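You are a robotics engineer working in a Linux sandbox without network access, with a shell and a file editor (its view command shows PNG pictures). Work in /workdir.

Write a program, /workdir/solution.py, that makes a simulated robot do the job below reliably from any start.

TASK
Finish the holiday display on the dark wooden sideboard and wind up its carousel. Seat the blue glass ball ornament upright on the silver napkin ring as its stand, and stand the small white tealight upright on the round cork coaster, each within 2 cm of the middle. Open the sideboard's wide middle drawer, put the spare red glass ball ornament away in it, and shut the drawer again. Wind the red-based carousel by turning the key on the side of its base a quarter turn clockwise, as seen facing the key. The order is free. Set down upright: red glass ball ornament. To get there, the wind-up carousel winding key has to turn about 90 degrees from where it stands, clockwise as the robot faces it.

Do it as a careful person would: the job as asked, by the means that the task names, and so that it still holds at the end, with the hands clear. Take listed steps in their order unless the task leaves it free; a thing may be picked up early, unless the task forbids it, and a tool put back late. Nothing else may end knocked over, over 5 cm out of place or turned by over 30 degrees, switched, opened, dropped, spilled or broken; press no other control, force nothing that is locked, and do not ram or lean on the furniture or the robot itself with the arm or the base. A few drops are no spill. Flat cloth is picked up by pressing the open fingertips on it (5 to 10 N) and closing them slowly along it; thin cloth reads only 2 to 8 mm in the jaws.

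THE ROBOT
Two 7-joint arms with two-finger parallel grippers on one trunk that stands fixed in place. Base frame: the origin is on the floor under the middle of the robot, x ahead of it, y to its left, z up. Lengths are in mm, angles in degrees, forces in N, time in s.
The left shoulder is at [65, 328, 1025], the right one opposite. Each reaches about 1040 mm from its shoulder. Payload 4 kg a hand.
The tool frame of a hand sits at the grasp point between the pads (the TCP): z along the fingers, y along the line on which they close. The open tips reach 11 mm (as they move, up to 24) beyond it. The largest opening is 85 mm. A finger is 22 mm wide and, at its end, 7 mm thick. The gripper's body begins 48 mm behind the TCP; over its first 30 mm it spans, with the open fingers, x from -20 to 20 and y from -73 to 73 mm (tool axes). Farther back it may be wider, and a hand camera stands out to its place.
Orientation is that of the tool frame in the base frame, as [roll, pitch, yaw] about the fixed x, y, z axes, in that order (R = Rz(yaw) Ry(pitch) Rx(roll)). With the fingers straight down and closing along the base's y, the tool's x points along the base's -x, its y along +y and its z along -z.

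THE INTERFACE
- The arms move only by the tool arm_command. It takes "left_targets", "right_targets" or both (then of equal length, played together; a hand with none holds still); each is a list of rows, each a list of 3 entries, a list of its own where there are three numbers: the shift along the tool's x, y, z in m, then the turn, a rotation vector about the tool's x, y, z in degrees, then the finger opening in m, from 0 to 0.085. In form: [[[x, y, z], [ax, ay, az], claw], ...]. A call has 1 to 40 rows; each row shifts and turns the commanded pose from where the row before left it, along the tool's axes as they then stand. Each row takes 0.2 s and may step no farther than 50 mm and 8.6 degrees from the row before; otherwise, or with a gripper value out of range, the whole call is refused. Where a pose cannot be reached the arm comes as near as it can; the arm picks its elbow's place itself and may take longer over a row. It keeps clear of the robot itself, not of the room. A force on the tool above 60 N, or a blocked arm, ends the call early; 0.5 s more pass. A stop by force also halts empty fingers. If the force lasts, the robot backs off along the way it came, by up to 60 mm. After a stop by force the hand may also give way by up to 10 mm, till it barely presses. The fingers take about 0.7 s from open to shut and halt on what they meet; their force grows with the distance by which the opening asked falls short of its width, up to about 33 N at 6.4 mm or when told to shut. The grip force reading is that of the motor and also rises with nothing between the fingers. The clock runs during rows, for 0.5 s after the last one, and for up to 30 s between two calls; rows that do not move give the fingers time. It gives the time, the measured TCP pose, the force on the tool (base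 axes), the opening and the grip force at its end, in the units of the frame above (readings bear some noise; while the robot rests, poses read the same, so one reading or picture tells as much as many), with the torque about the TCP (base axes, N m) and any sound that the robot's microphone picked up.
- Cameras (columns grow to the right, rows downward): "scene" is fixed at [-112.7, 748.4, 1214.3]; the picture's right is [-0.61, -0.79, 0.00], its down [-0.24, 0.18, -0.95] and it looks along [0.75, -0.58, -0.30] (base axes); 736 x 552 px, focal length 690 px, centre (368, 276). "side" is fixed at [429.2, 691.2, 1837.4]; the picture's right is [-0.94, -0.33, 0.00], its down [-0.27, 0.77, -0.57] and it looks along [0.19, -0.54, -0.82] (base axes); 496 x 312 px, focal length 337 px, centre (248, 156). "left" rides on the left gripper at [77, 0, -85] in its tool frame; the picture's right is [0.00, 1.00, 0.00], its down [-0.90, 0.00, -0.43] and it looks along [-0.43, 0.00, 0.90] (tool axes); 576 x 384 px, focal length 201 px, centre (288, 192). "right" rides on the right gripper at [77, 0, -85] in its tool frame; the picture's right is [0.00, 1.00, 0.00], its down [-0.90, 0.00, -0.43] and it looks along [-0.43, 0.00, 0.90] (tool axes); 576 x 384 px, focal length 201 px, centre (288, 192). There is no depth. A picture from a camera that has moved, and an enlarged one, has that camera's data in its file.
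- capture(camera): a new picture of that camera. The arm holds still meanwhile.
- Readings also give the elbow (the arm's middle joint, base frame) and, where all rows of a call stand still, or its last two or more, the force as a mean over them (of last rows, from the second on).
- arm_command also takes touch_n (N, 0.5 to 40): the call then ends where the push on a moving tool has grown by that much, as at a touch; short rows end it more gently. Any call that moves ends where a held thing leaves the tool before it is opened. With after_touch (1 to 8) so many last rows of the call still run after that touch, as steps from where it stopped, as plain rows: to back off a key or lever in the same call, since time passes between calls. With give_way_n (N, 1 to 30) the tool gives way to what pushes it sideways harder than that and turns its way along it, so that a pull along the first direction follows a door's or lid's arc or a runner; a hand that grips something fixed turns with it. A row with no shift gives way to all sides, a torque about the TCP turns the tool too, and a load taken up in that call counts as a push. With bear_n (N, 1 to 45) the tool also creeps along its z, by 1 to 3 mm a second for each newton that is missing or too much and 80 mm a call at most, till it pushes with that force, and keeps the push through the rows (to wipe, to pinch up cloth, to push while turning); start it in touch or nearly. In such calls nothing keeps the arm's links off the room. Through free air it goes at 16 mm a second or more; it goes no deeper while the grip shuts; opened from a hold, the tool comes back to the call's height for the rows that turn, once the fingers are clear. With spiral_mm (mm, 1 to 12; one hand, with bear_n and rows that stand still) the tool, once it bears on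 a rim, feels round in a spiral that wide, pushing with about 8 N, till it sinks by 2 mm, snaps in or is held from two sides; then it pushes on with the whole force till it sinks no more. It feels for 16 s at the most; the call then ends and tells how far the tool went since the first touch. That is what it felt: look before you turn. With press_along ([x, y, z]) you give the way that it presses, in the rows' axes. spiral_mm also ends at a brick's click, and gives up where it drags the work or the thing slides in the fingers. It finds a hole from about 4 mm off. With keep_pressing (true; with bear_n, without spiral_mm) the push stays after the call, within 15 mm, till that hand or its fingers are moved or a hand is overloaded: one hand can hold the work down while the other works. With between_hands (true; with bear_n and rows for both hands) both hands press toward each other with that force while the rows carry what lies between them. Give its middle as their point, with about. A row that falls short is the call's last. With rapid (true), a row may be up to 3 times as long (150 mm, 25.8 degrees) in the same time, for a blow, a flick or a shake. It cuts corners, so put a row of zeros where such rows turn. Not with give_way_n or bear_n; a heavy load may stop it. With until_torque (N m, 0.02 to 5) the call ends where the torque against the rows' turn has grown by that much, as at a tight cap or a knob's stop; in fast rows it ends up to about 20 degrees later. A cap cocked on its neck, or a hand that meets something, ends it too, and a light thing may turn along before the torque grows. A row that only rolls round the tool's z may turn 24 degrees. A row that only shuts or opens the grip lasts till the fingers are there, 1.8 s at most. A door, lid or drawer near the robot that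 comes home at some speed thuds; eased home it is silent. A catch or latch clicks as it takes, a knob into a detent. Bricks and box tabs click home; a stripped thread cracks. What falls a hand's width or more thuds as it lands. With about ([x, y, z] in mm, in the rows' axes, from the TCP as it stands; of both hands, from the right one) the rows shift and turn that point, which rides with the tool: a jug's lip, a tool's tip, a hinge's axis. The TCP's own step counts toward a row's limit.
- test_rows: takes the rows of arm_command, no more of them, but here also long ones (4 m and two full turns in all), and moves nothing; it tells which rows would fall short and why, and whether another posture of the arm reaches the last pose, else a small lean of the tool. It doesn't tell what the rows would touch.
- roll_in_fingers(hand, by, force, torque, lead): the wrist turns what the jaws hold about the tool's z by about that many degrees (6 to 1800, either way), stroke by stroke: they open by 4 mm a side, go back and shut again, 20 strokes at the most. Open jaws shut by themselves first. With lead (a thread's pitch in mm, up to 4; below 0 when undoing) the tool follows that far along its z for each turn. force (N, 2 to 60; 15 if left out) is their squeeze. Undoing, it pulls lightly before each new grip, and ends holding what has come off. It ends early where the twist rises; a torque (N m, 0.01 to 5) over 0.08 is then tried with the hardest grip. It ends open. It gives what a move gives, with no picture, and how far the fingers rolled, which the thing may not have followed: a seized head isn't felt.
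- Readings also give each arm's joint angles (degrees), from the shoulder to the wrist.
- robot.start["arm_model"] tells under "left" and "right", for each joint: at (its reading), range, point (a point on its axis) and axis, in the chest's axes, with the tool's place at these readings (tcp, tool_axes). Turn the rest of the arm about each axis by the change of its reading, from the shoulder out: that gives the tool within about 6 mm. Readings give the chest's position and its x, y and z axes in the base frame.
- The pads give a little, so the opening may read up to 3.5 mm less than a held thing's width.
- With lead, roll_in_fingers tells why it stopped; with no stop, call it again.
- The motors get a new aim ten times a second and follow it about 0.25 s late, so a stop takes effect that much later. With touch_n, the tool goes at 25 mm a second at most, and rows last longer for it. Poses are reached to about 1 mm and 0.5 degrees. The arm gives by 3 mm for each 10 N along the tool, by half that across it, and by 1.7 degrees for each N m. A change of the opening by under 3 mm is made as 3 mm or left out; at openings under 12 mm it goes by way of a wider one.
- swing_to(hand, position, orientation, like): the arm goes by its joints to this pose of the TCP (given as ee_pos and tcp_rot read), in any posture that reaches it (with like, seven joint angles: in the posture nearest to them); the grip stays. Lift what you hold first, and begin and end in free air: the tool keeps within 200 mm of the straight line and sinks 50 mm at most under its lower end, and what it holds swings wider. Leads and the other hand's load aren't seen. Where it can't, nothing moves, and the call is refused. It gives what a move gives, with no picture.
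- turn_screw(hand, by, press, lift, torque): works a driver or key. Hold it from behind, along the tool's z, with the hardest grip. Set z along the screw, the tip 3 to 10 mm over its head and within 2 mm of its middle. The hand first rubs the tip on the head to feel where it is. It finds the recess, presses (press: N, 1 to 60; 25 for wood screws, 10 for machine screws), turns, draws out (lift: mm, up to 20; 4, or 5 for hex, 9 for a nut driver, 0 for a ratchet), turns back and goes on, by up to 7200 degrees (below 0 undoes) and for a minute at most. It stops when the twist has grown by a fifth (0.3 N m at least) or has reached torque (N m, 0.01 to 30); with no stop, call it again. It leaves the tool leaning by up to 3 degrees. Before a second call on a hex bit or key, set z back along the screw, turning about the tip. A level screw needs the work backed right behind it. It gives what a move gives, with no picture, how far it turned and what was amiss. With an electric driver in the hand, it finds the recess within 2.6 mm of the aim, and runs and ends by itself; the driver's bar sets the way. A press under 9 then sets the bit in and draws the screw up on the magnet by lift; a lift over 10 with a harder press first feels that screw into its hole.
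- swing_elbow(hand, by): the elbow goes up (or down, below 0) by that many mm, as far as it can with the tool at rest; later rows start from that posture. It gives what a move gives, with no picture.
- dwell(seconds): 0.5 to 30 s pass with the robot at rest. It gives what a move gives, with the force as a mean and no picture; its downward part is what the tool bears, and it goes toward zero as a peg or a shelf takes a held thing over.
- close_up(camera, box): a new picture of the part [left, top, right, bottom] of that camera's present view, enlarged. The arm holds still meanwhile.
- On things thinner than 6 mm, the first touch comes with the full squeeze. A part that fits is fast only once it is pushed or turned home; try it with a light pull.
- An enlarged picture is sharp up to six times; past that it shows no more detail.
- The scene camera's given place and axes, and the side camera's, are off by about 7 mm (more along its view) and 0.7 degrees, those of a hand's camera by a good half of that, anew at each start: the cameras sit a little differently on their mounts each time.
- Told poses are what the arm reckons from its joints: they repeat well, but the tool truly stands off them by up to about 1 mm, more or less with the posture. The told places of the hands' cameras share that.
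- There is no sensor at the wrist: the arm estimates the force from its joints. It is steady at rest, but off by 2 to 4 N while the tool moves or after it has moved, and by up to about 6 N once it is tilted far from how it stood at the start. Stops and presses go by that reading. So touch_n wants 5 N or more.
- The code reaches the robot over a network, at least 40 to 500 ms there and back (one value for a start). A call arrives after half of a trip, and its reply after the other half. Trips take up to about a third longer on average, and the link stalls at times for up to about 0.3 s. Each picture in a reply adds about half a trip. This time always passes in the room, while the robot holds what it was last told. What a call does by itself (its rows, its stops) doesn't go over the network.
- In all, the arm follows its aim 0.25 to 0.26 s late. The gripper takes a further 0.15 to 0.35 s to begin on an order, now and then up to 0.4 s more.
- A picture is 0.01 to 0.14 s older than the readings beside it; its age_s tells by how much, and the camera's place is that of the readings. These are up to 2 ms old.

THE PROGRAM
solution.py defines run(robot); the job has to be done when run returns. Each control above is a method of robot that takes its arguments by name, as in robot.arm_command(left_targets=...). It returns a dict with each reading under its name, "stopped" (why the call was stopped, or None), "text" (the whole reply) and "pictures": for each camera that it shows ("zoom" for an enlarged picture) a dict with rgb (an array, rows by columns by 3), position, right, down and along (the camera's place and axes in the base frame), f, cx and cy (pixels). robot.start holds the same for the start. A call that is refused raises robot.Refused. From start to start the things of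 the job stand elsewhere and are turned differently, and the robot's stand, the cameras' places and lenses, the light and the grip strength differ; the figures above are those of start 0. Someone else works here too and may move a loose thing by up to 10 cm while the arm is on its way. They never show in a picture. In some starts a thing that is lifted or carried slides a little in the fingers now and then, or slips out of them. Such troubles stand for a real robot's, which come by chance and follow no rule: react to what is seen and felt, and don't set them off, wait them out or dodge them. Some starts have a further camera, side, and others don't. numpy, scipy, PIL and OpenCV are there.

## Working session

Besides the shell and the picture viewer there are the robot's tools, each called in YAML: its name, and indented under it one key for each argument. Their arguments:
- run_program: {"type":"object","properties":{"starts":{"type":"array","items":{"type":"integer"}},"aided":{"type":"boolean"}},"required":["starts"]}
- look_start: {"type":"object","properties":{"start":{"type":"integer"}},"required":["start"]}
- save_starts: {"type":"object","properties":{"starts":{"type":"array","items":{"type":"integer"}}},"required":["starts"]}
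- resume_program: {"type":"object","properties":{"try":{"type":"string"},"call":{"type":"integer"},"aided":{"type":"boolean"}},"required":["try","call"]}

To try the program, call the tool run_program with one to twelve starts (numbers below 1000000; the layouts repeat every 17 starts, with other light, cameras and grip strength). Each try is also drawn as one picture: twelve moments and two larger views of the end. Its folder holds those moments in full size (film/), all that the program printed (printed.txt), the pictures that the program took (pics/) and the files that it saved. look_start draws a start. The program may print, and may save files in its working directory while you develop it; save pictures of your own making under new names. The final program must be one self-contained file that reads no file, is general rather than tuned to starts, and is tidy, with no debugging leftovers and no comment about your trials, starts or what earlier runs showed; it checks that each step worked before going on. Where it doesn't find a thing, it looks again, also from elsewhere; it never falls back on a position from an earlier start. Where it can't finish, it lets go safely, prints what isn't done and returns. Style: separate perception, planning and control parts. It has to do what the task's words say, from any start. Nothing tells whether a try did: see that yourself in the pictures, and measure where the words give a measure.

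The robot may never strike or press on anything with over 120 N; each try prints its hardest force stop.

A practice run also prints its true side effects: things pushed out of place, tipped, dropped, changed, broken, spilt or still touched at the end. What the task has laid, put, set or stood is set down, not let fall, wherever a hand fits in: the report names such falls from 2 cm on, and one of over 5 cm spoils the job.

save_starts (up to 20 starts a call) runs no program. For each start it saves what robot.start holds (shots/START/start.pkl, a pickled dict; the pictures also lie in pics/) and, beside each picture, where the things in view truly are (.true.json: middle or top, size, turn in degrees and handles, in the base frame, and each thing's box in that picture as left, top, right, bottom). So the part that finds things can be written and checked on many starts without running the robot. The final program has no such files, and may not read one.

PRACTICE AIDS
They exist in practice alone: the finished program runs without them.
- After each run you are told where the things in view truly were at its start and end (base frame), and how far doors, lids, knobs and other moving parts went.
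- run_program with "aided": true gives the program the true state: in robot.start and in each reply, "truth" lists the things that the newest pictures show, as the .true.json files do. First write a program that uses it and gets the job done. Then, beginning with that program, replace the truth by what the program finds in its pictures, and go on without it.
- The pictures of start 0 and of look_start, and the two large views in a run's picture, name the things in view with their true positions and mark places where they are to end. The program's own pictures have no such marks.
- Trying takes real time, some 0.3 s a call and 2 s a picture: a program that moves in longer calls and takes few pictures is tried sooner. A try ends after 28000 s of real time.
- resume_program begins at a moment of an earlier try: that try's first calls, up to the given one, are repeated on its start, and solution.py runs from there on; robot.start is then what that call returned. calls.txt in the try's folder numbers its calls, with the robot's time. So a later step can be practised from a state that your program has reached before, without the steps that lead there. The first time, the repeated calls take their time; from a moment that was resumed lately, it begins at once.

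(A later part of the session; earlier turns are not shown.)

```bash
cd /workdir && for s in 9 8; do sed -n '/Done: shut/,/seat the/p' runs/008_start$s/log.txt | grep -v "sight blue\|sight napk\|cap " | cut -c1-170 | sed 's/stopped in row/STOP/; s/ arm_c//; s/ q\[[^]]*\]//' | head -$((s==9?42:18)); done; ls runs/008_start9/pics | grep png | tr '\n' ' '
```

```text
Done: shut the drawer
  240 r swing dq 1 p[ 594.1 -325.3 1109.5] F[1.2 1.1 1.1] g85.2/0.1  
   #28 sight coaster [ 651.5 -379.8  866. ] s0.73 err[0.5 2.2] tilt 0 foot 860.0
   #30 sight tealight [ 873.3 -253.2  875. ] s0.53 err[3.3 1.8] tilt 0 foot 860.0
 PLAN transfers [('r', 3.6), ('r', 3.7), ('r', 3.8), ('r', 3.8)] [ 62.8  43.9 -64.3] [ 74.  -19.8 -64.3]
  246 r swing dq 6 p[ 895.  -362.3 1150.4] F[ 0.9 -0.3 -0.4] g85.2/0.0  
  250 r swing dq 4 p[ 865.6 -258.6  964.8] F[ 1.3 -1.6 -1. ] g85.2/0.0  
  252 r rows 1  p[ 864.8 -258.8  964.2] F[ 0.7 -1.6 -0.5] g55.2/0.0  
   #31 sight tealight [ 869.7 -254.6  875. ] s0.53 err[-0.3  0.4] tilt 0 foot 860.0
  254 r rows 4  p[ 861.7 -260.   902.1] F[ 0.2 -2.3  0.2] g55.2/0.1  
  255 r rows 4 {'touch_n': 8} p[ 860.5 -261.5  885.2] F[ 0.6 -1.7 -0.2] g55.2/0.1  
  257 r rows 1  p[ 860.6 -261.1  885.4] F[ 0.4 -1.7 -0.3] g38.0/9.7  
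  261 r rows 14  p[ 711.6 -337.   906.1] F[-0.2 -0.8  0.8] g38.0/10.3  
   #32 sight coaster [ 650.8 -380.2  866. ] s0.00 err[-0.2  1.8] tilt 0 foot 860.0
  264 r rows 14  p[ 860.7 -259.5  904.8] F[ 1.8 -2.1 -0.5] g38.0/10.3  
  265 r rows 1  p[ 862.  -260.4  900.7] F[ 0.5 -2.2 -0.6] g38.0/10.4  
   #33 sight tealight [ 871.4 -253.2  891. ] s0.50 err[-0.6  0.8] tilt 1 foot 876.0
  267 r rows 1  p[ 860.9 -261.3  898.8] F[ 1.  -2.6 -0.4] g38.0/10.1  
  271 r rows 16 {'touch_n': 5} p[ 860.5 -261.6  885.4] F[ 1.2 -2.  -0.5] g38.0/10.0 STOP 16 (right hand): the force 
  272 r rows 1  p[ 860.6 -261.5  885.4] F[ 1.5 -1.2 -1. ] g55.2/0.1  
  274 r rows 6  p[ 859.7 -261.6  970.2] F[ 0.4 -2.5 -0.6] g55.2/0.1  
Trying to stand the tealight on the coaster: the coaster is no longer where it was seen
  278 r swing dq 8 p[ 885.7 -353.6 1159.9] F[ 1.4 -1.2  0.1] g55.2/0.1  
  282 r swing dq 2 p[ 594.1 -325.4 1110. ] F[0.5 1.3 0.2] g55.2/0.0  
  284 r rows 1  p[ 594.  -325.5 1110. ] F[0.7 0.9 0.1] g85.2/0.1  
   #35 sight coaster [ 651.3 -379.7  866. ] s0.74 err[0.3 2.3] tilt 0 foot 860.0
   #37 sight tealight [ 873.1 -252.8  875. ] s0.52 err[3.1 2.2] tilt 0 foot 860.0
 PLAN transfers [('r', 3.6), ('r', 3.8), ('r', 3.8), ('r', 3.9)] [ 62.8  43.9 -64.3] [ 74.  -19.8 -64.3]
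  290 r swing dq 6 p[ 893.8 -359.6 1154.9] F[-0.1 -1.2 -1.6] g85.2/0.0  
  294 r swing dq 3 p[ 864.5 -258.8  964.3] F[-0.2 -2.  -0.5] g85.2/0.1  
  296 r rows 1  p[ 864.6 -258.8  964.6] F[-0.5 -2.6 -0.6] g55.2/0.1  
   #38 sight tealight [ 869.6 -254.2  875. ] s0.51 err[-0.4  0.8] tilt 0 foot 860.0
  298 r rows 4  p[ 861.9 -259.9  902.7] F[-0.8 -2.1  0.4] g55.2/0.1  
  299 r rows 4 {'touch_n': 8} p[ 860.7 -259.   883.4] F[ 0.2 -1.4 -1. ] g55.2/0.2  
  301 r rows 1  p[ 861.  -259.1  884. ] F[ 0.5 -1.3 -0.6] g38.0/9.8  
  305 r rows 15  p[ 710.1 -337.6  907.4] F[-0.6 -0.7  1.5] g38.0/9.8  
   #39 sight coaster [ 650.9 -380.6  866. ] s0.00 err[-0.1  1.4] tilt 0 foot 860.0
  309 r rows 14  p[ 861.7 -259.5  905.9] F[ 0.9 -2.8 -1.6] g38.0/9.8  
  310 r rows 1  p[ 860.7 -258.8  901.9] F[ 1.5 -2.7 -1.2] g38.0/10.2  
   #40 sight tealight [ 869.6 -252.8  891. ] s0.34 err[-0.4  1.2] tilt 0 foot 878.0
  312 r rows 1  p[ 860.8 -259.1  902.1] F[ 1.3 -2.6 -1.1] g55.2/0.1  
  313 r rows 5  p[ 861.5 -259.7  970.5] F[ 1.6 -3.4 -1.4] g55.2/0.0  
Done: shut the drawer
  199 r swing dq 4 p[ 575.9  190.1 1085.8] F[ 2.  -0.2  0. ] g85.1/0.0  
   #28 sight coaster [719.5 160.2 866. ] s0.75 err[-0.5  0.2] tilt 0 foot 860.0
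   #30 sight tealight [905.6 341.3 875. ] s0.54 err[3.6 0.3] tilt 0 foot 860.0
 PLAN transfers [('l', 4.2), ('l', 4.2), ('l', 4.3), ('l', 4.4)] [ 70.7   0.  -70.7] [ 69.6 -12.3 -70.7]
  206 r swing dq 0 p[ 717.6  -27.4 1500.2] F[0.9 0.6 4.4] g85.1/0.0  
  210 r swing dq 2 p[ 399.7 -379.8 1249.9] F[0.7 0.5 0.4] g85.1/0.0  
  215 l swing dq 4 p[896.7 341.1 965.2] F[-0.9  1.8  2.6] g84.9/0.0  
  217 l rows 1  p[896.6 341.6 965.2] F[-1.   2.2  2.6] g54.7/0.0  
   #31 sight tealight [902.2 340.4 875. ] s0.64 err[ 0.2 -0.6] tilt 0 foot 860.0
  219 l rows 4  p[893.3 340.2 902.8] F[-1.1  0.5  2.6] g54.7/0.0  
  220 l rows 4 {'touch_n': 8} p[894.1 339.5 891.2] F[0.5 0.4 8.3] g55.2/0.5  
  221 l rows 1  p[892.6 340.1 885.3] F[-0.7 -1.5  1.9] g34.0/0.0  
  223 l rows 1  p[892.6 340.  885.3] F[-0.8 -1.4  1.8] g31.3/0.2  
  224 l rows 1  p[892.6 340.  885.4] F[-0.7 -1.5  1.8] g55.2/0.0  
  226 l rows 5  p[892.9 340.9 965.4] F[ 0.8 -0.3  1.5] g55.2/0.2  
Trying to stand the tealight on the coaster: the fingers closed without the tealight
  229 l swing dq 1 p[ 600.8  189.9 1109.7] F[1.5 0.9 1.6] g55.2/0.1  
000_left.png 000_right.png 000_scene.png 000_side.png 003_zoom.png 006_zoom.png 009_zoom.png 010_zoom.png 011_zoom.png 012_zoom.png 013_zoom.png 014_zoom.png 015_zoom.png 016_right.png 019_right.png 020_zoom.png 023_zoom.png 029_zoom.png 040_zoom.png 042_zoom.png 052_zoom.png 071_zoom.png 075_zoom.png 077_zoom.png 078_zoom.png 079_zoom.png 080_zoom.png 081_zoom.png 087_zoom.png 096_zoom.png 102_zoom.png 121_zoom.png 124_zoom.png 125_zoom.png 126_zoom.png 127_zoom.png 132_zoom.png 138_zoom.png 141_zoom.png 150_zoom.png 151_zoom.png 152_zoom.png 153_zoom.png 159_zoom.png 164_zoom.png 168_zoom.png 174_zoom.png 175_zoom.png 176_zoom.png 177_zoom.png 182_zoom.png 188_zoom.png 191_zoom.png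 197_zoom.png 200_zoom.png 201_zoom.png 202_zoom.png 
```

```bash
cd /workdir && ls && wc -l src/*.py && cat src/00_head.py src/10_view.py src/12_fit.py
```

```text
dev
mont.py
pics
runs
shots
solution.py
src
start0
summ.py
tmp
  172 src/00_head.py
  132 src/10_view.py
   94 src/12_fit.py
  101 src/14_things.py
   87 src/16_parts.py
  168 src/20_model.py
  248 src/24_plan.py
  110 src/30_control.py
  346 src/40_job.py
 1458 total
"""Finish the holiday display on the sideboard and wind up its carousel.

The parts below are: what is known of the things, perception, planning, control and the job.
Lengths are in mm, angles in degrees, and places in the base frame unless they are said to be
local. The local frame is the sideboard's: its origin is on the floor under the middle of the
top's front edge, x goes into the sideboard, y to the left and z up.
"""
import functools
import itertools
from dataclasses import dataclass, field, replace

import cv2
import numpy as np
from scipy import ndimage, optimize
from scipy.spatial import KDTree
from scipy.spatial.distance import cdist
from scipy.spatial.transform import Rotation

# ======================================================================================
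# Shapes and sizes
# ======================================================================================

UP = np.array([0.0, 0.0, 1.0])

TOP = 860.0                          # height of the sideboard's top
HALF_LENGTH, FREE_DEPTH = 650.0, 395.0
FRONT = 15.0                         # the drawer fronts stand this far behind the top's edge
PLATES = np.array([[21.5, y, z] for y, z in
                   [(0, 763), (436, 763), (-436, 763), (436, 601), (-436, 601)]])
PLATE_HALF = ((0, 27.6), (14.5, 13.6), (32, 17.6), (43.1, -0.8), (32, -17.1), (14.5, -13.6), (0, -26.6))
PULL = np.array([0.0, 0.0, 754.0])   # middle of the bar of the shut drawer's pull
DRAWER_FLOOR, DRAWER_RIM = 723.0, 830.0
DRAWER_HALF_WIDTH, DRAWER_WALL = 240.0, 22.0

CAROUSEL_RADIUS, CAROUSEL_HEIGHT = 72.0, 225.0
TRIMS = ((70.5, 45.5), (71.5, 10.0))     # radius and height of the gold rings round its base
KEY_LEVEL, KEY_ARM = 32.0, 16.0
HUB = ((70.0, 8.6), (80.0, 8.6))         # profiles: distance from the carousel's axis, radius
KNOB = ((86.0, 6.5), (100.3, 11.9), (120.4, 12.7), (127.6, 8.0))
CAP_DISTANCE = 32.0                      # from the middle of an ornament to its brass cap


@dataclass(frozen=True)
class Kind:
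    """A loose thing. Its place is that of the middle of its rims, `level` above its foot."""
    name: str
    radius: float
    height: float
    level: float
    rims: tuple
    colour: str
    ball: bool = False


RED = Kind("red ornament", 30.0, 68.0, 29.5, (29.0,), "red", ball=True)
BLUE = Kind("blue ornament", 30.0, 68.0, 29.5, (29.0,), "blue", ball=True)
TEALIGHT = Kind("tealight", 19.0, 17.0, 15.0, (18.8,), "white")
RING = Kind("napkin ring", 24.0, 28.0, 28.0, (18.5, 22.3), "grey")
COASTER = Kind("coaster", 50.0, 6.0, 6.0, (49.6,), "cork")
KINDS = (RED, BLUE, COASTER, RING, TEALIGHT)


class Failed(Exception):
    """A step did not work out; the message says what was seen or felt."""


def unit(v):
    v = np.asarray(v, float)
    return v / np.linalg.norm(v, axis=-1, keepdims=True)


def turn(axis, degrees):
    return cv2.Rodrigues(np.asarray(axis, float) * np.radians(degrees))[0]


def heading(yaw):
    return turn(UP, yaw)[:, 0]


def angle_between(a, b):
    return np.degrees(np.arccos(np.clip(np.sum(unit(a) * unit(b), axis=-1), -1, 1)))


def flat_distance(a, b):
    return np.linalg.norm((np.asarray(a) - np.asarray(b))[..., :2], axis=-1)


def at_height(point, z):
    return np.array([point[0], point[1], z], float)


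def span(reach, step):
    n = int(round(reach / step))
    return np.arange(-n, n + 1) * step


def lattice(*axes):
    return np.stack(np.meshgrid(*axes, indexing="ij"), axis=-1).astype(float)


@dataclass
class Sideboard:
    origin: np.ndarray
    yaw: float

    @property
    def axes(self):
        return turn(UP, self.yaw)

    def base(self, local):
        return np.asarray(local, float) @ self.axes.T + self.origin

    def local(self, base):
        return (np.asarray(base, float) - self.origin) @ self.axes


@dataclass
class Key:
    """The carousel's key, a small crank. One faces it along `yaw`; its arm stands at `angle`,
    clockwise from three o'clock."""
    carousel: np.ndarray
    yaw: float
    angle: float

    def point(self, out, right=0.0, up=0.0):
        return self.carousel + turn(UP, self.yaw) @ [-out, -right, KEY_LEVEL + up]


@dataclass
class Scene:
    """What has been seen so far."""
    board: Sideboard
    places: dict = field(default_factory=dict)
    axes: dict = field(default_factory=dict)
    carousel: np.ndarray = None
    clutter: np.ndarray = None
    opening: float = 0.0


@dataclass
class Pose:
    """Place p and axes R (as columns) of a hand's tool frame."""
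    p: np.ndarray
    R: np.ndarray

    def apply(self, points):
        return np.asarray(points, float) @ self.R.T + self.p

    def inverse(self, points):
        return (np.asarray(points, float) - self.p) @ self.R

    def shifted(self, by):
        return Pose(self.p + by, self.R)

    def backed(self, by):
        return self.shifted(-by * self.R[:, 2])

    def at_height(self, z):
        return Pose(at_height(self.p, z), self.R)

    def rotation_to(self, other):
        return Rotation.from_matrix(self.R.T @ other.R).as_rotvec(degrees=True)

    def steps_to(self, other, shift, angle):
        """Evenly spaced poses on the straight way to another, that one included."""
        rotation = self.rotation_to(other)
        count = int(np.ceil(max(np.linalg.norm(other.p - self.p) / shift,
                                np.linalg.norm(rotation) / angle, 1e-9)))
        return [Pose(self.p + share * (other.p - self.p), self.R @ turn(rotation, share))
                for share in np.arange(1, count + 1) / count]


# ======================================================================================
# Perception
# ======================================================================================

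class View:
    """A picture together with the camera that took it."""

    def __init__(self, picture):
        self.rgb = np.ascontiguousarray(picture["rgb"])
        self.position = np.array(picture["position"], float)
        self.axes = np.column_stack([unit(picture[k]) for k in ("right", "down", "along")])
        self.f = float(picture["f"])
        self.centre = np.array([picture["cx"], picture["cy"]], float)
        self.hidden = np.zeros(self.rgb.shape[:2], np.uint8)
        self._edges = {}

    def project(self, points):
        d = (np.asarray(points, float) - self.position) @ self.axes
        return self.centre + self.f * d[..., :2] / np.maximum(d[..., 2:], 1e-3)

    def rays(self, pixels):
        d = (np.asarray(pixels, float) - self.centre) / self.f
        return unit(d @ self.axes[:, :2].T + self.axes[:, 2])

    def on_level(self, pixels, z):
        d = self.rays(pixels)
        return self.position + d * (z - self.position[2]) / d[..., 2:]

    def read(self, image, points):
        return sample(image, self.project(points))

    def hide_behind(self, spheres):
        for *centre, radius in spheres:
            if (centre - self.position) @ self.axes[:, 2] > radius + 15:
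                middle = tuple(int(x) for x in self.project(centre))
                cv2.circle(self.hidden, middle, int(1.1 * radius * self.scale(centre)), 1, -1)

    def sees(self, points):
        return self.read(1 - self.hidden.astype(np.float32), points) > 0.99

    def scale(self, point):
        """Pixels per mm at a point."""
        return self.f / max((point - self.position) @ self.axes[:, 2], 1.0)

    def edges(self, blur):
        """Edge strength from 0 to 1, as a vector at twice the angle of the edge."""
        blur = round(float(blur), 1)
        if blur not in self._edges:
            image = np.log(cv2.GaussianBlur(self.rgb.astype(np.float32), (0, 0), blur) + 25)
            dx, dy = (cv2.Sobel(image, cv2.CV_32F, k, 1 - k, scale=blur / 8) for k in (1, 0))
            xx, yy, xy = (dx * dx).mean(2), (dy * dy).mean(2), (dx * dy).mean(2)
            size = np.sqrt(xx + yy) + 1e-9
            self._edges[blur] = np.dstack([yy - xx, -2 * xy]) / (size * (size + 0.025))[..., None]
        return self._edges[blur]

    def agreement(self, pixels, directions, blur):
        """How well the picture shows an edge of the given direction at each pixel place."""
        edge = sample(self.edges(blur), pixels)
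        x, y = directions[..., 0], directions[..., 1]
        return (edge[..., 0] * (x * x - y * y) + edge[..., 1] * 2 * x * y) / (x * x + y * y + 1e-12)

    def trace(self, outline):
        """Pixel places and directions of an outline's short strokes."""
        ends = self.project(outline)
        return ends[..., 0, :], ends[..., 1, :] - ends[..., 0, :]

    def match(self, outline, blur):
        return self.agreement(*self.trace(outline), blur).mean(axis=-1)

    def colour(self, name):
        """How well each pixel fits a named colour, from 0 to 1."""
        hue, reach, (pale, rich), (dark, bright) = COLOURS[name]
        image = cv2.GaussianBlur(self.rgb.astype(np.float32) / 255, (0, 0), 0.7)
        h, s, v = cv2.split(cv2.cvtColor(image, cv2.COLOR_RGB2HSV))
        off = np.abs((h - hue + 180) % 360 - 180)
        return ramp(off, reach + 4, reach - 2) * ramp(s, pale, rich) * ramp(v, dark, bright)


# hue, its reach, and the ranges over which saturation and brightness come to count
COLOURS = {
    "brass": (50, 12, (0.22, 0.40), (0.15, 0.30)),
    "gilt": (55, 22, (0.15, 0.30), (0.20, 0.35)),
    "wine": (345, 28, (0.20, 0.35), (0.10, 0.18)),
    "wood": (28, 16, (0.12, 0.25), (0.05, 0.10)),
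    "red": (357, 14, (0.50, 0.65), (0.10, 0.20)),
    "blue": (213, 16, (0.55, 0.70), (0.08, 0.16)),
    "cork": (32, 12, (0.15, 0.28), (0.35, 0.50)),
    "white": (0, 190, (0.42, 0.32), (0.35, 0.50)),
    "grey": (0, 190, (0.55, 0.42), (0.00, 0.01)),
}


def ramp(x, zero, one):
    return np.clip((x - zero) / (one - zero), 0, 1)


def sample(image, pixels):
    """Values of an image at any array of pixel places; zero outside of it."""
    flat = np.clip(pixels.reshape(-1, 2) - 0.5, -9, 9999).astype(np.float32)
    count = len(flat)
    flat = np.pad(flat, ((0, -count % 1024), (0, 0))).reshape(-1, 1024, 2)
    values = cv2.remap(image, flat, None, cv2.INTER_LINEAR)
    return values.reshape((-1,) + image.shape[2:])[:count].reshape(pixels.shape[:-1] + image.shape[2:])


def find_sideboard(views):
    """Rough pose of the sideboard, from its five brass plates on dark wood, and its score."""
    cell, reach = 8.0, 2000.0
    floor = lattice(span(reach, cell), span(reach, cell), [0.0])[:, :, 0]
    brass = [cv2.GaussianBlur(cv2.dilate(v.colour("brass"), np.ones((5, 5))), (0, 0), v.f / 110)
             for v in views]
    levels = {z: sum(np.sqrt(v.read(b, floor + z * UP)) for v, b in zip(views, brass))
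              for z in set(PLATES[:, 2])}

    def brass_at(origins, offset):
        cells = (origins + offset)[..., 1::-1] / cell + reach / cell + 0.5
        return sample(levels[round(offset[2])], cells)

    origins = lattice(np.arange(200, 1200, cell), span(1000, cell), [0.0]).reshape(-1, 3)
    best = (0.0, None)
    for yaw in span(80, 1.0):
        axes = turn(UP, yaw)
        score = 0
        for plate in PLATES @ axes.T:
            beside = [brass_at(origins, plate + side * axes[:, 1]) for side in (-110, 110)]
            score = score + np.maximum(brass_at(origins, plate) - np.maximum(*beside), 0)
        k = np.argmax(score * (origins @ axes[:, 0] > 350))
        if score[k] > best[0]:
            best = (score[k], Sideboard(origins[k], yaw))
    return best[1], best[0] / len(PLATES)


# An outline is an array of short strokes, each a pair of points.

def strokes(points, directions):
    return np.stack([points, points + 0.1 * unit(directions)], axis=-2)


def line(a, b, count):
    return strokes(a + (np.arange(count)[:, None] + 0.5) / count * (b - a), b - a)


def polyline(corners, spacing):
    return np.concatenate([line(a, b, max(2, int(np.linalg.norm(b - a) / spacing)))
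                           for a, b in itertools.pairwise(np.asarray(corners, float))])


def circle(radius, normal=UP, count=36):
    normal = unit(normal)
    first = unit(np.cross(normal, UP if abs(normal[2]) < 0.1 else [0.0, 1.0, 0.0]))
    angles = np.linspace(0, 2 * np.pi, count, endpoint=False)[:, None]
    spokes = np.cos(angles) * first + np.sin(angles) * np.cross(normal, first)
    return strokes(radius * spokes, np.cross(normal, spokes))


def turned_outline(eye, origin, axis, profile):
    """The two sides of a turned part, as seen from a point."""
    parts = []
    for (a, first), (b, second) in itertools.pairwise(profile):
        along = (eye - origin) @ axis
        aside = eye - origin - along * axis
        cosine = np.clip((first + (second - first) * (along - a) / (b - a)) / np.linalg.norm(aside), -1, 1)
        for sine in np.sqrt(1 - cosine ** 2) * np.array([1, -1]):
            spoke = cosine * unit(aside) + sine * np.cross(axis, unit(aside))
            parts.append(line(origin + a * axis + first * spoke, origin + b * axis + second * spoke, 8))
    return np.concatenate(parts)


def match_at(view, outline, places, step):
    """How well an outline matches at each of many places that lie a step apart."""
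    flat = places.reshape(-1, 3)
    blur = np.clip(0.45 * step * view.scale(flat.mean(axis=0)), 1.0, 4.0)
    scores = [view.match(outline + part[:, None, None], blur)
              for part in np.array_split(flat, 1 + len(flat) // 2000)]
    return np.concatenate(scores).reshape(places.shape[:-1])


def snap(views, model, start, spread, reaches=(4.0, 2.5, 1.5)):
    """Fit the parameters of model(parameters) -> outline to the nearest edges in the pictures.

    Each parameter is expected within about `spread` of its start. Gives them and the match.
    """
    start = np.asarray(start, float)
    found = start
    for reach in reaches:
        pulls = []
        for view in views:
            pixels, directions = view.trace(model(found))
            normals = unit(directions[:, ::-1] * [1, -1] + 1e-12)
            probes = pixels[:, None] + span(reach, 0.1)[:, None] * normals[:, None]
            fits = view.agreement(probes, directions[:, None], 1.1)
            nearest = probes[np.arange(len(probes)), fits.argmax(axis=1)]
            pulls.append((view, nearest, normals * ramp(fits.max(axis=1), 0.1, 0.6)[:, None]))

        def misfit(parameters):
            points = model(parameters)[:, 0]
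            gaps = [np.sum((v.project(points) - aim) * normal, axis=1) for v, aim, normal in pulls]
            return np.concatenate(gaps + [0.4 * (parameters - start) / spread])

        found = optimize.least_squares(misfit, found, loss="soft_l1", f_scale=0.5, max_nfev=15).x
    return found, float(np.mean([view.match(model(found), 1.1) for view in views]))


def pad_outline(gap):
    """Edges of the two open finger pads that a hand's own camera sees, in the tool frame."""
    inner, face, outer = gap / 2 + np.array([0.0, 1.3, 6.5])
    root, nose, tip = -26.3, 8.1, 11.25
    edges = [[(11, face, root), (11, face, tip - 4)], [(11, outer, root), (11, outer, tip - 4)],
             [(11, face, root), (11, outer, root)], [(11, inner, nose), (11, outer, nose)],
             [(-11, inner, root), (-11, inner, tip - 4)], [(-7, inner, tip), (7, inner, tip)]]
    return np.concatenate([polyline(np.array(edge) * [1, side, 1], 1.0)
                           for edge in edges for side in (1, -1)])


def find_mount_error(view, pose, gap):
    """Shift and turn (tool axes) of a hand's camera from its told place, and the match."""
    pads, eye = pad_outline(gap), pose.inverse(view.position)
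    sparse = pose.apply(pads[::4])
    shifts = lattice(*[span(13, 1.0)] * 3).reshape(-1, 3)
    scores = [view.match(sparse - (part @ pose.R.T)[:, None, None], 2.0)
              for part in np.array_split(shifts, 10)]
    rough = shifts[np.argmax(np.concatenate(scores))]
    return snap([view], lambda e: pose.apply((pads - eye - e[:3]) @ turn(e[3:], 1) + eye),
                np.r_[rough, 0, 0, 0], np.r_[5, 5, 5, 0.1, 0.1, 0.1], reaches=(3.0, 2.0, 1.5))
```

```bash
cd /workdir && cat src/14_things.py src/16_parts.py
```

```text
@dataclass
class Sighting:
    place: np.ndarray
    score: float


def rim_outline(kind, toward_eye, count):
    if kind.ball:
        radius = kind.rims[0]
        return circle(radius / np.sqrt(1 - radius ** 2 / (toward_eye @ toward_eye)), toward_eye, count)
    return np.concatenate([circle(radius, UP, count) for radius in kind.rims])


def looks_like(view, kind, places):
    """How well the colour and shade around each place fit a thing, from 0 to 1."""
    def around(image, shares):
        spots = np.concatenate([circle(share * kind.radius, UP, 10)[:, 0] for share in shares])
        return view.read(image, places[..., None, :] + spots)

    colour = view.colour(kind.colour)
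    fit = ramp(around(colour, (0.4, 0.7)).mean(axis=-1), 0.25, 0.65)
    if kind in (RING, TEALIGHT):
        grey = view.rgb.mean(axis=2, dtype=np.float32) + 10
        inside = around(grey, (0.25, 0.55))
        outside = around(grey, (1.3, 1.7))
        if kind is TEALIGHT:
            ratio = np.quantile(inside, 0.2, axis=-1) / (np.quantile(outside, 0.2, axis=-1) + 1)
            return fit * ramp(ratio, 0.95, 1.15)
        ratio = np.quantile(inside, 0.3, axis=-1) / (around(grey, (0.85, 1.5)).max(axis=-1) + 1)
        return fit * ramp(ratio, 0.8, 0.6)
    return fit * ramp(around(colour, (1.5, 1.7)).mean(axis=-1), 1.3, 0.3)


def sight(view, kind, near, reach):
    """Exact place of a thing that is within `reach` of a place, at that place's height."""
    step = max(0.6, reach / 10)
    places = near + lattice(span(reach, step), span(reach, step), [0]).reshape(-1, 3)
    scores = match_at(view, rim_outline(kind, view.position - near, 36), places, step)
    rough = places[scores.argmax()]
    outline = rim_outline(kind, view.position - rough, 72)
    flat, score = snap([view], lambda xy: outline + at_height(xy, near[2]), rough[:2], 3.0)
    place = at_height(flat, near[2])
    return Sighting(place, score * float(looks_like(view, kind, place)))


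def search(view, kind, places, step, most=3):
    """The likeliest sightings of a thing among a grid of places, the best first."""
    likely = looks_like(view, kind, places[::2, ::2]) * view.sees(places[::2, ::2])
    scores = np.kron(likely, np.ones((2, 2)))[:places.shape[0], :places.shape[1]]
    if kind.ball:
        scores = ndimage.gaussian_filter(scores, 8 / step)
    elif scores.any():
        worth = scores > 0
        scores[worth] *= match_at(view, rim_outline(kind, UP, 24), places[worth], step)
    peaks = (scores > 0.15) & (scores == ndimage.maximum_filter(scores, int(2 * kind.radius / step)))
    best = places[peaks][np.argsort(-scores[peaks])[:most]]
    found = [sight(view, kind, place, 9.0 if kind.ball else 3.0) for place in best]
    return sorted(found, key=lambda sighting: -sighting.score)


def find_standing_points(first, second):
    """Points on whatever stands on the top, by matching two pictures taken a little apart."""
    def box(image):
        return cv2.blur(image, (7, 7))

    rows, columns = first.rgb.shape[:2]
    pixels = lattice(np.arange(rows) + 0.5, np.arange(columns) + 0.5)[..., ::-1]
    rays = first.rays(pixels)
    drop = (rays / np.minimum(rays[..., 2:], -0.05)).astype(np.float32)
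    one, two = (cv2.GaussianBlur(np.log(v.rgb.mean(axis=2, dtype=np.float32) + 25), (0, 0), 0.7)
                for v in (first, second))
    variance = box(one * one) - box(one) ** 2
    levels = np.arange(TOP - 12, TOP + 200, 4.0)
    likeness = []
    for z in levels:
        seen = second.read(two, first.position + drop * (z - first.position[2]))
        both = box(one * seen) - box(one) * box(seen)
        likeness.append(box(2 * both / (variance + box(seen * seen) - box(seen) ** 2 + 2e-4)))
    likeness = np.array(likeness)
    best, height = likeness.max(axis=0), levels[likeness.argmax(axis=0)]
    rival = np.where(np.abs(levels[:, None, None] - height) > 20, likeness, -1).max(axis=0)
    points = first.position + drop * (height - first.position[2])[..., None]
    sure = (best > 0.8) & (1 - best < 0.5 * (1 - rival)) & (height > TOP + 18)
    sure &= first.sees(points) & second.sees(points)
    return points[ndimage.binary_erosion(sure, np.ones((5, 5)))]


def find_clutter(scene, first, second):
    """Columns of points for all that stands on the top and is not a thing of the job."""
    points = find_standing_points(first, second)
    points = points[np.abs(scene.board.local(points)[:, 0] - FREE_DEPTH / 2) < FREE_DEPTH / 2 - 10]
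    known = [(place, kind.radius) for kind, place in scene.places.items()]
    if scene.carousel is not None:
        known += [(scene.carousel, CAROUSEL_RADIUS), (Key(scene.carousel, scene.board.yaw, 0).point(100), 40)]
    for place, radius in known:
        points = points[flat_distance(points, place) > radius + 12]
    tops = np.unique(np.round(points / 8), axis=0) * 8
    columns = (tops[:, None] - np.arange(0, 200, 8)[:, None] * UP).reshape(-1, 3)
    return np.unique(columns[columns[:, 2] >= TOP], axis=0)


def find_cap(view, centre):
    """Direction from the middle of an ornament to its cap, or None if the cap doesn't show."""
    toward_eye = unit(view.position - centre)
    directions = np.concatenate([
        circle(np.sin(off), toward_eye, 4 + int(200 * np.sin(off)))[:, 0] + np.cos(off) * toward_eye
        for off in np.radians(np.arange(0.5, 84, 1.5))])
    gilt = cv2.GaussianBlur(view.colour("gilt"), (0, 0), 4 * view.scale(centre))
    wider = cv2.GaussianBlur(gilt, (0, 0), 6 * view.scale(centre))
    scores = view.read(gilt - wider, centre + CAP_DISTANCE * directions)
    return directions[scores.argmax()] if scores.max() > 0.12 else None


def find_pull(view, board, opening, reach):
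    """Sighting of the middle of the pull's bar, by the plate behind it."""
    def local_grid(step):
        return lattice(span(reach, step) - opening, span(50, step), [0]).reshape(-1, 3) + PULL

    corners = np.array([(0, y, z) for y, z in PLATE_HALF]) + PLATES[0] - PULL
    plate = np.concatenate([polyline(corners * [1, side, 1], 2.0) for side in (1, -1)]) @ board.axes.T
    inside = 0.7 * plate[::6, 0] + 0.3 * plate[:, 0].mean(axis=0)
    places = board.base(local_grid(1.5))
    brassy = ramp(view.read(view.colour("gilt"), places[:, None] + inside).mean(axis=1), -0.3, 0.4)
    best = np.argmax(brassy * match_at(view, plate[::2], places, 1.5))
    place, score = snap([view], lambda p: plate + p, places[best], np.array([3.0, 3.0, 0.1]))
    return Sighting(place, score * brassy[best])


def find_bare_floor(view, board, opening):
    """Spots on the open drawer's floor that have room for an ornament."""
    back = np.arange(-60, FRONT + DRAWER_WALL + 55 - opening, -15)
    spots = board.base(lattice(back, span(DRAWER_HALF_WIDTH - 60, 20), [DRAWER_FLOOR]).reshape(-1, 3))
    around = np.concatenate([circle(radius, UP, 16)[:, 0] for radius in (8, 20, 34)])
    bare = view.read(view.colour("wood") * (1 - view.hidden), spots[:, None] + around)
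    return spots[(bare > 0.3).mean(axis=1) > 0.97]


def trim_outline(toward_eye):
    rings = np.concatenate([circle(radius, UP, 90) + z * UP for radius, z in TRIMS])
    return rings[unit(rings[:, 0] * [1, 1, 0]) @ unit(toward_eye * [1, 1, 0]) > 0.5]


def sight_carousel(view, places, step):
    """The likeliest of some places for the carousel, by its red base with two gold rings."""
    toward_eye = unit((view.position - places) * [1, 1, 0])
    wall = np.stack([places + 70 * toward_eye @ turn(UP, angle) + z * UP
                     for angle in span(60, 15) for z in (18, 27, 36)], axis=1)
    colour = ramp(view.read(view.colour("wine"), wall).mean(axis=1), 0.25, 0.6)
    if not colour.any():
        return Sighting(places[0], 0.0)
    places, colour = places[colour > 0], colour[colour > 0]
    trims = trim_outline(view.position - np.average(places, axis=0, weights=colour ** 2))
    scores = colour * match_at(view, trims, places, step)
    return Sighting(places[scores.argmax()], scores.max())


def hub_outline(key, eye):
    out = -heading(key.yaw)
    rims = np.concatenate([circle(radius, out, 40) + distance * out for distance, radius in HUB])
    return np.concatenate([turned_outline(eye, key.point(0), out, HUB), rims[rims[:, 0, 2] > 2] + key.point(0)])


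def knob_outline(key, eye):
    out, arm = -heading(key.yaw), np.radians(key.angle)
    axis_point = key.point(0, KEY_ARM * np.cos(arm), -KEY_ARM * np.sin(arm))
    end_face = circle(KNOB[-1][1], out, 16) + axis_point + KNOB[-1][0] * out
    return np.concatenate([turned_outline(eye, axis_point, out, KNOB), end_face])


def fit_key(view, near, reach, angles):
    """The key that fits a picture best, within reach of a guess and at about one of some angles."""
    def model(parameters):
        key = Key(at_height(parameters, TOP), near.yaw, parameters[2])
        return np.concatenate([hub_outline(key, view.position), knob_outline(key, view.position)])

    shifts = lattice(span(reach, 1.0), span(reach, 1.0), [0]).reshape(-1, 3)
    hub_top = np.array([near.point(out, right, 7) for out in (73, 77) for right in (-5, 0, 5)])
    brassy = ramp(view.read(view.colour("gilt"), hub_top + shifts[:, None]).mean(axis=1), -0.2, 0.4)
    hubs = brassy * match_at(view, hub_outline(near, view.position), shifts, 1.0)
    likely = np.argsort(-hubs)[:60]
    knobs = np.array([match_at(view, knob_outline(Key(near.carousel, near.yaw, angle), view.position),
                               shifts[likely], 1.0) for angle in angles])
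    turned, shifted = np.unravel_index(np.argmax(knobs + hubs[likely]), knobs.shape)
    start = [*(near.carousel + shifts[likely[shifted]])[:2], angles[turned]]
    found, match = snap([view], model, start, np.array([2.0, 2.0, 10.0]))
    return Key(at_height(found, TOP), near.yaw, found[2]), match
```

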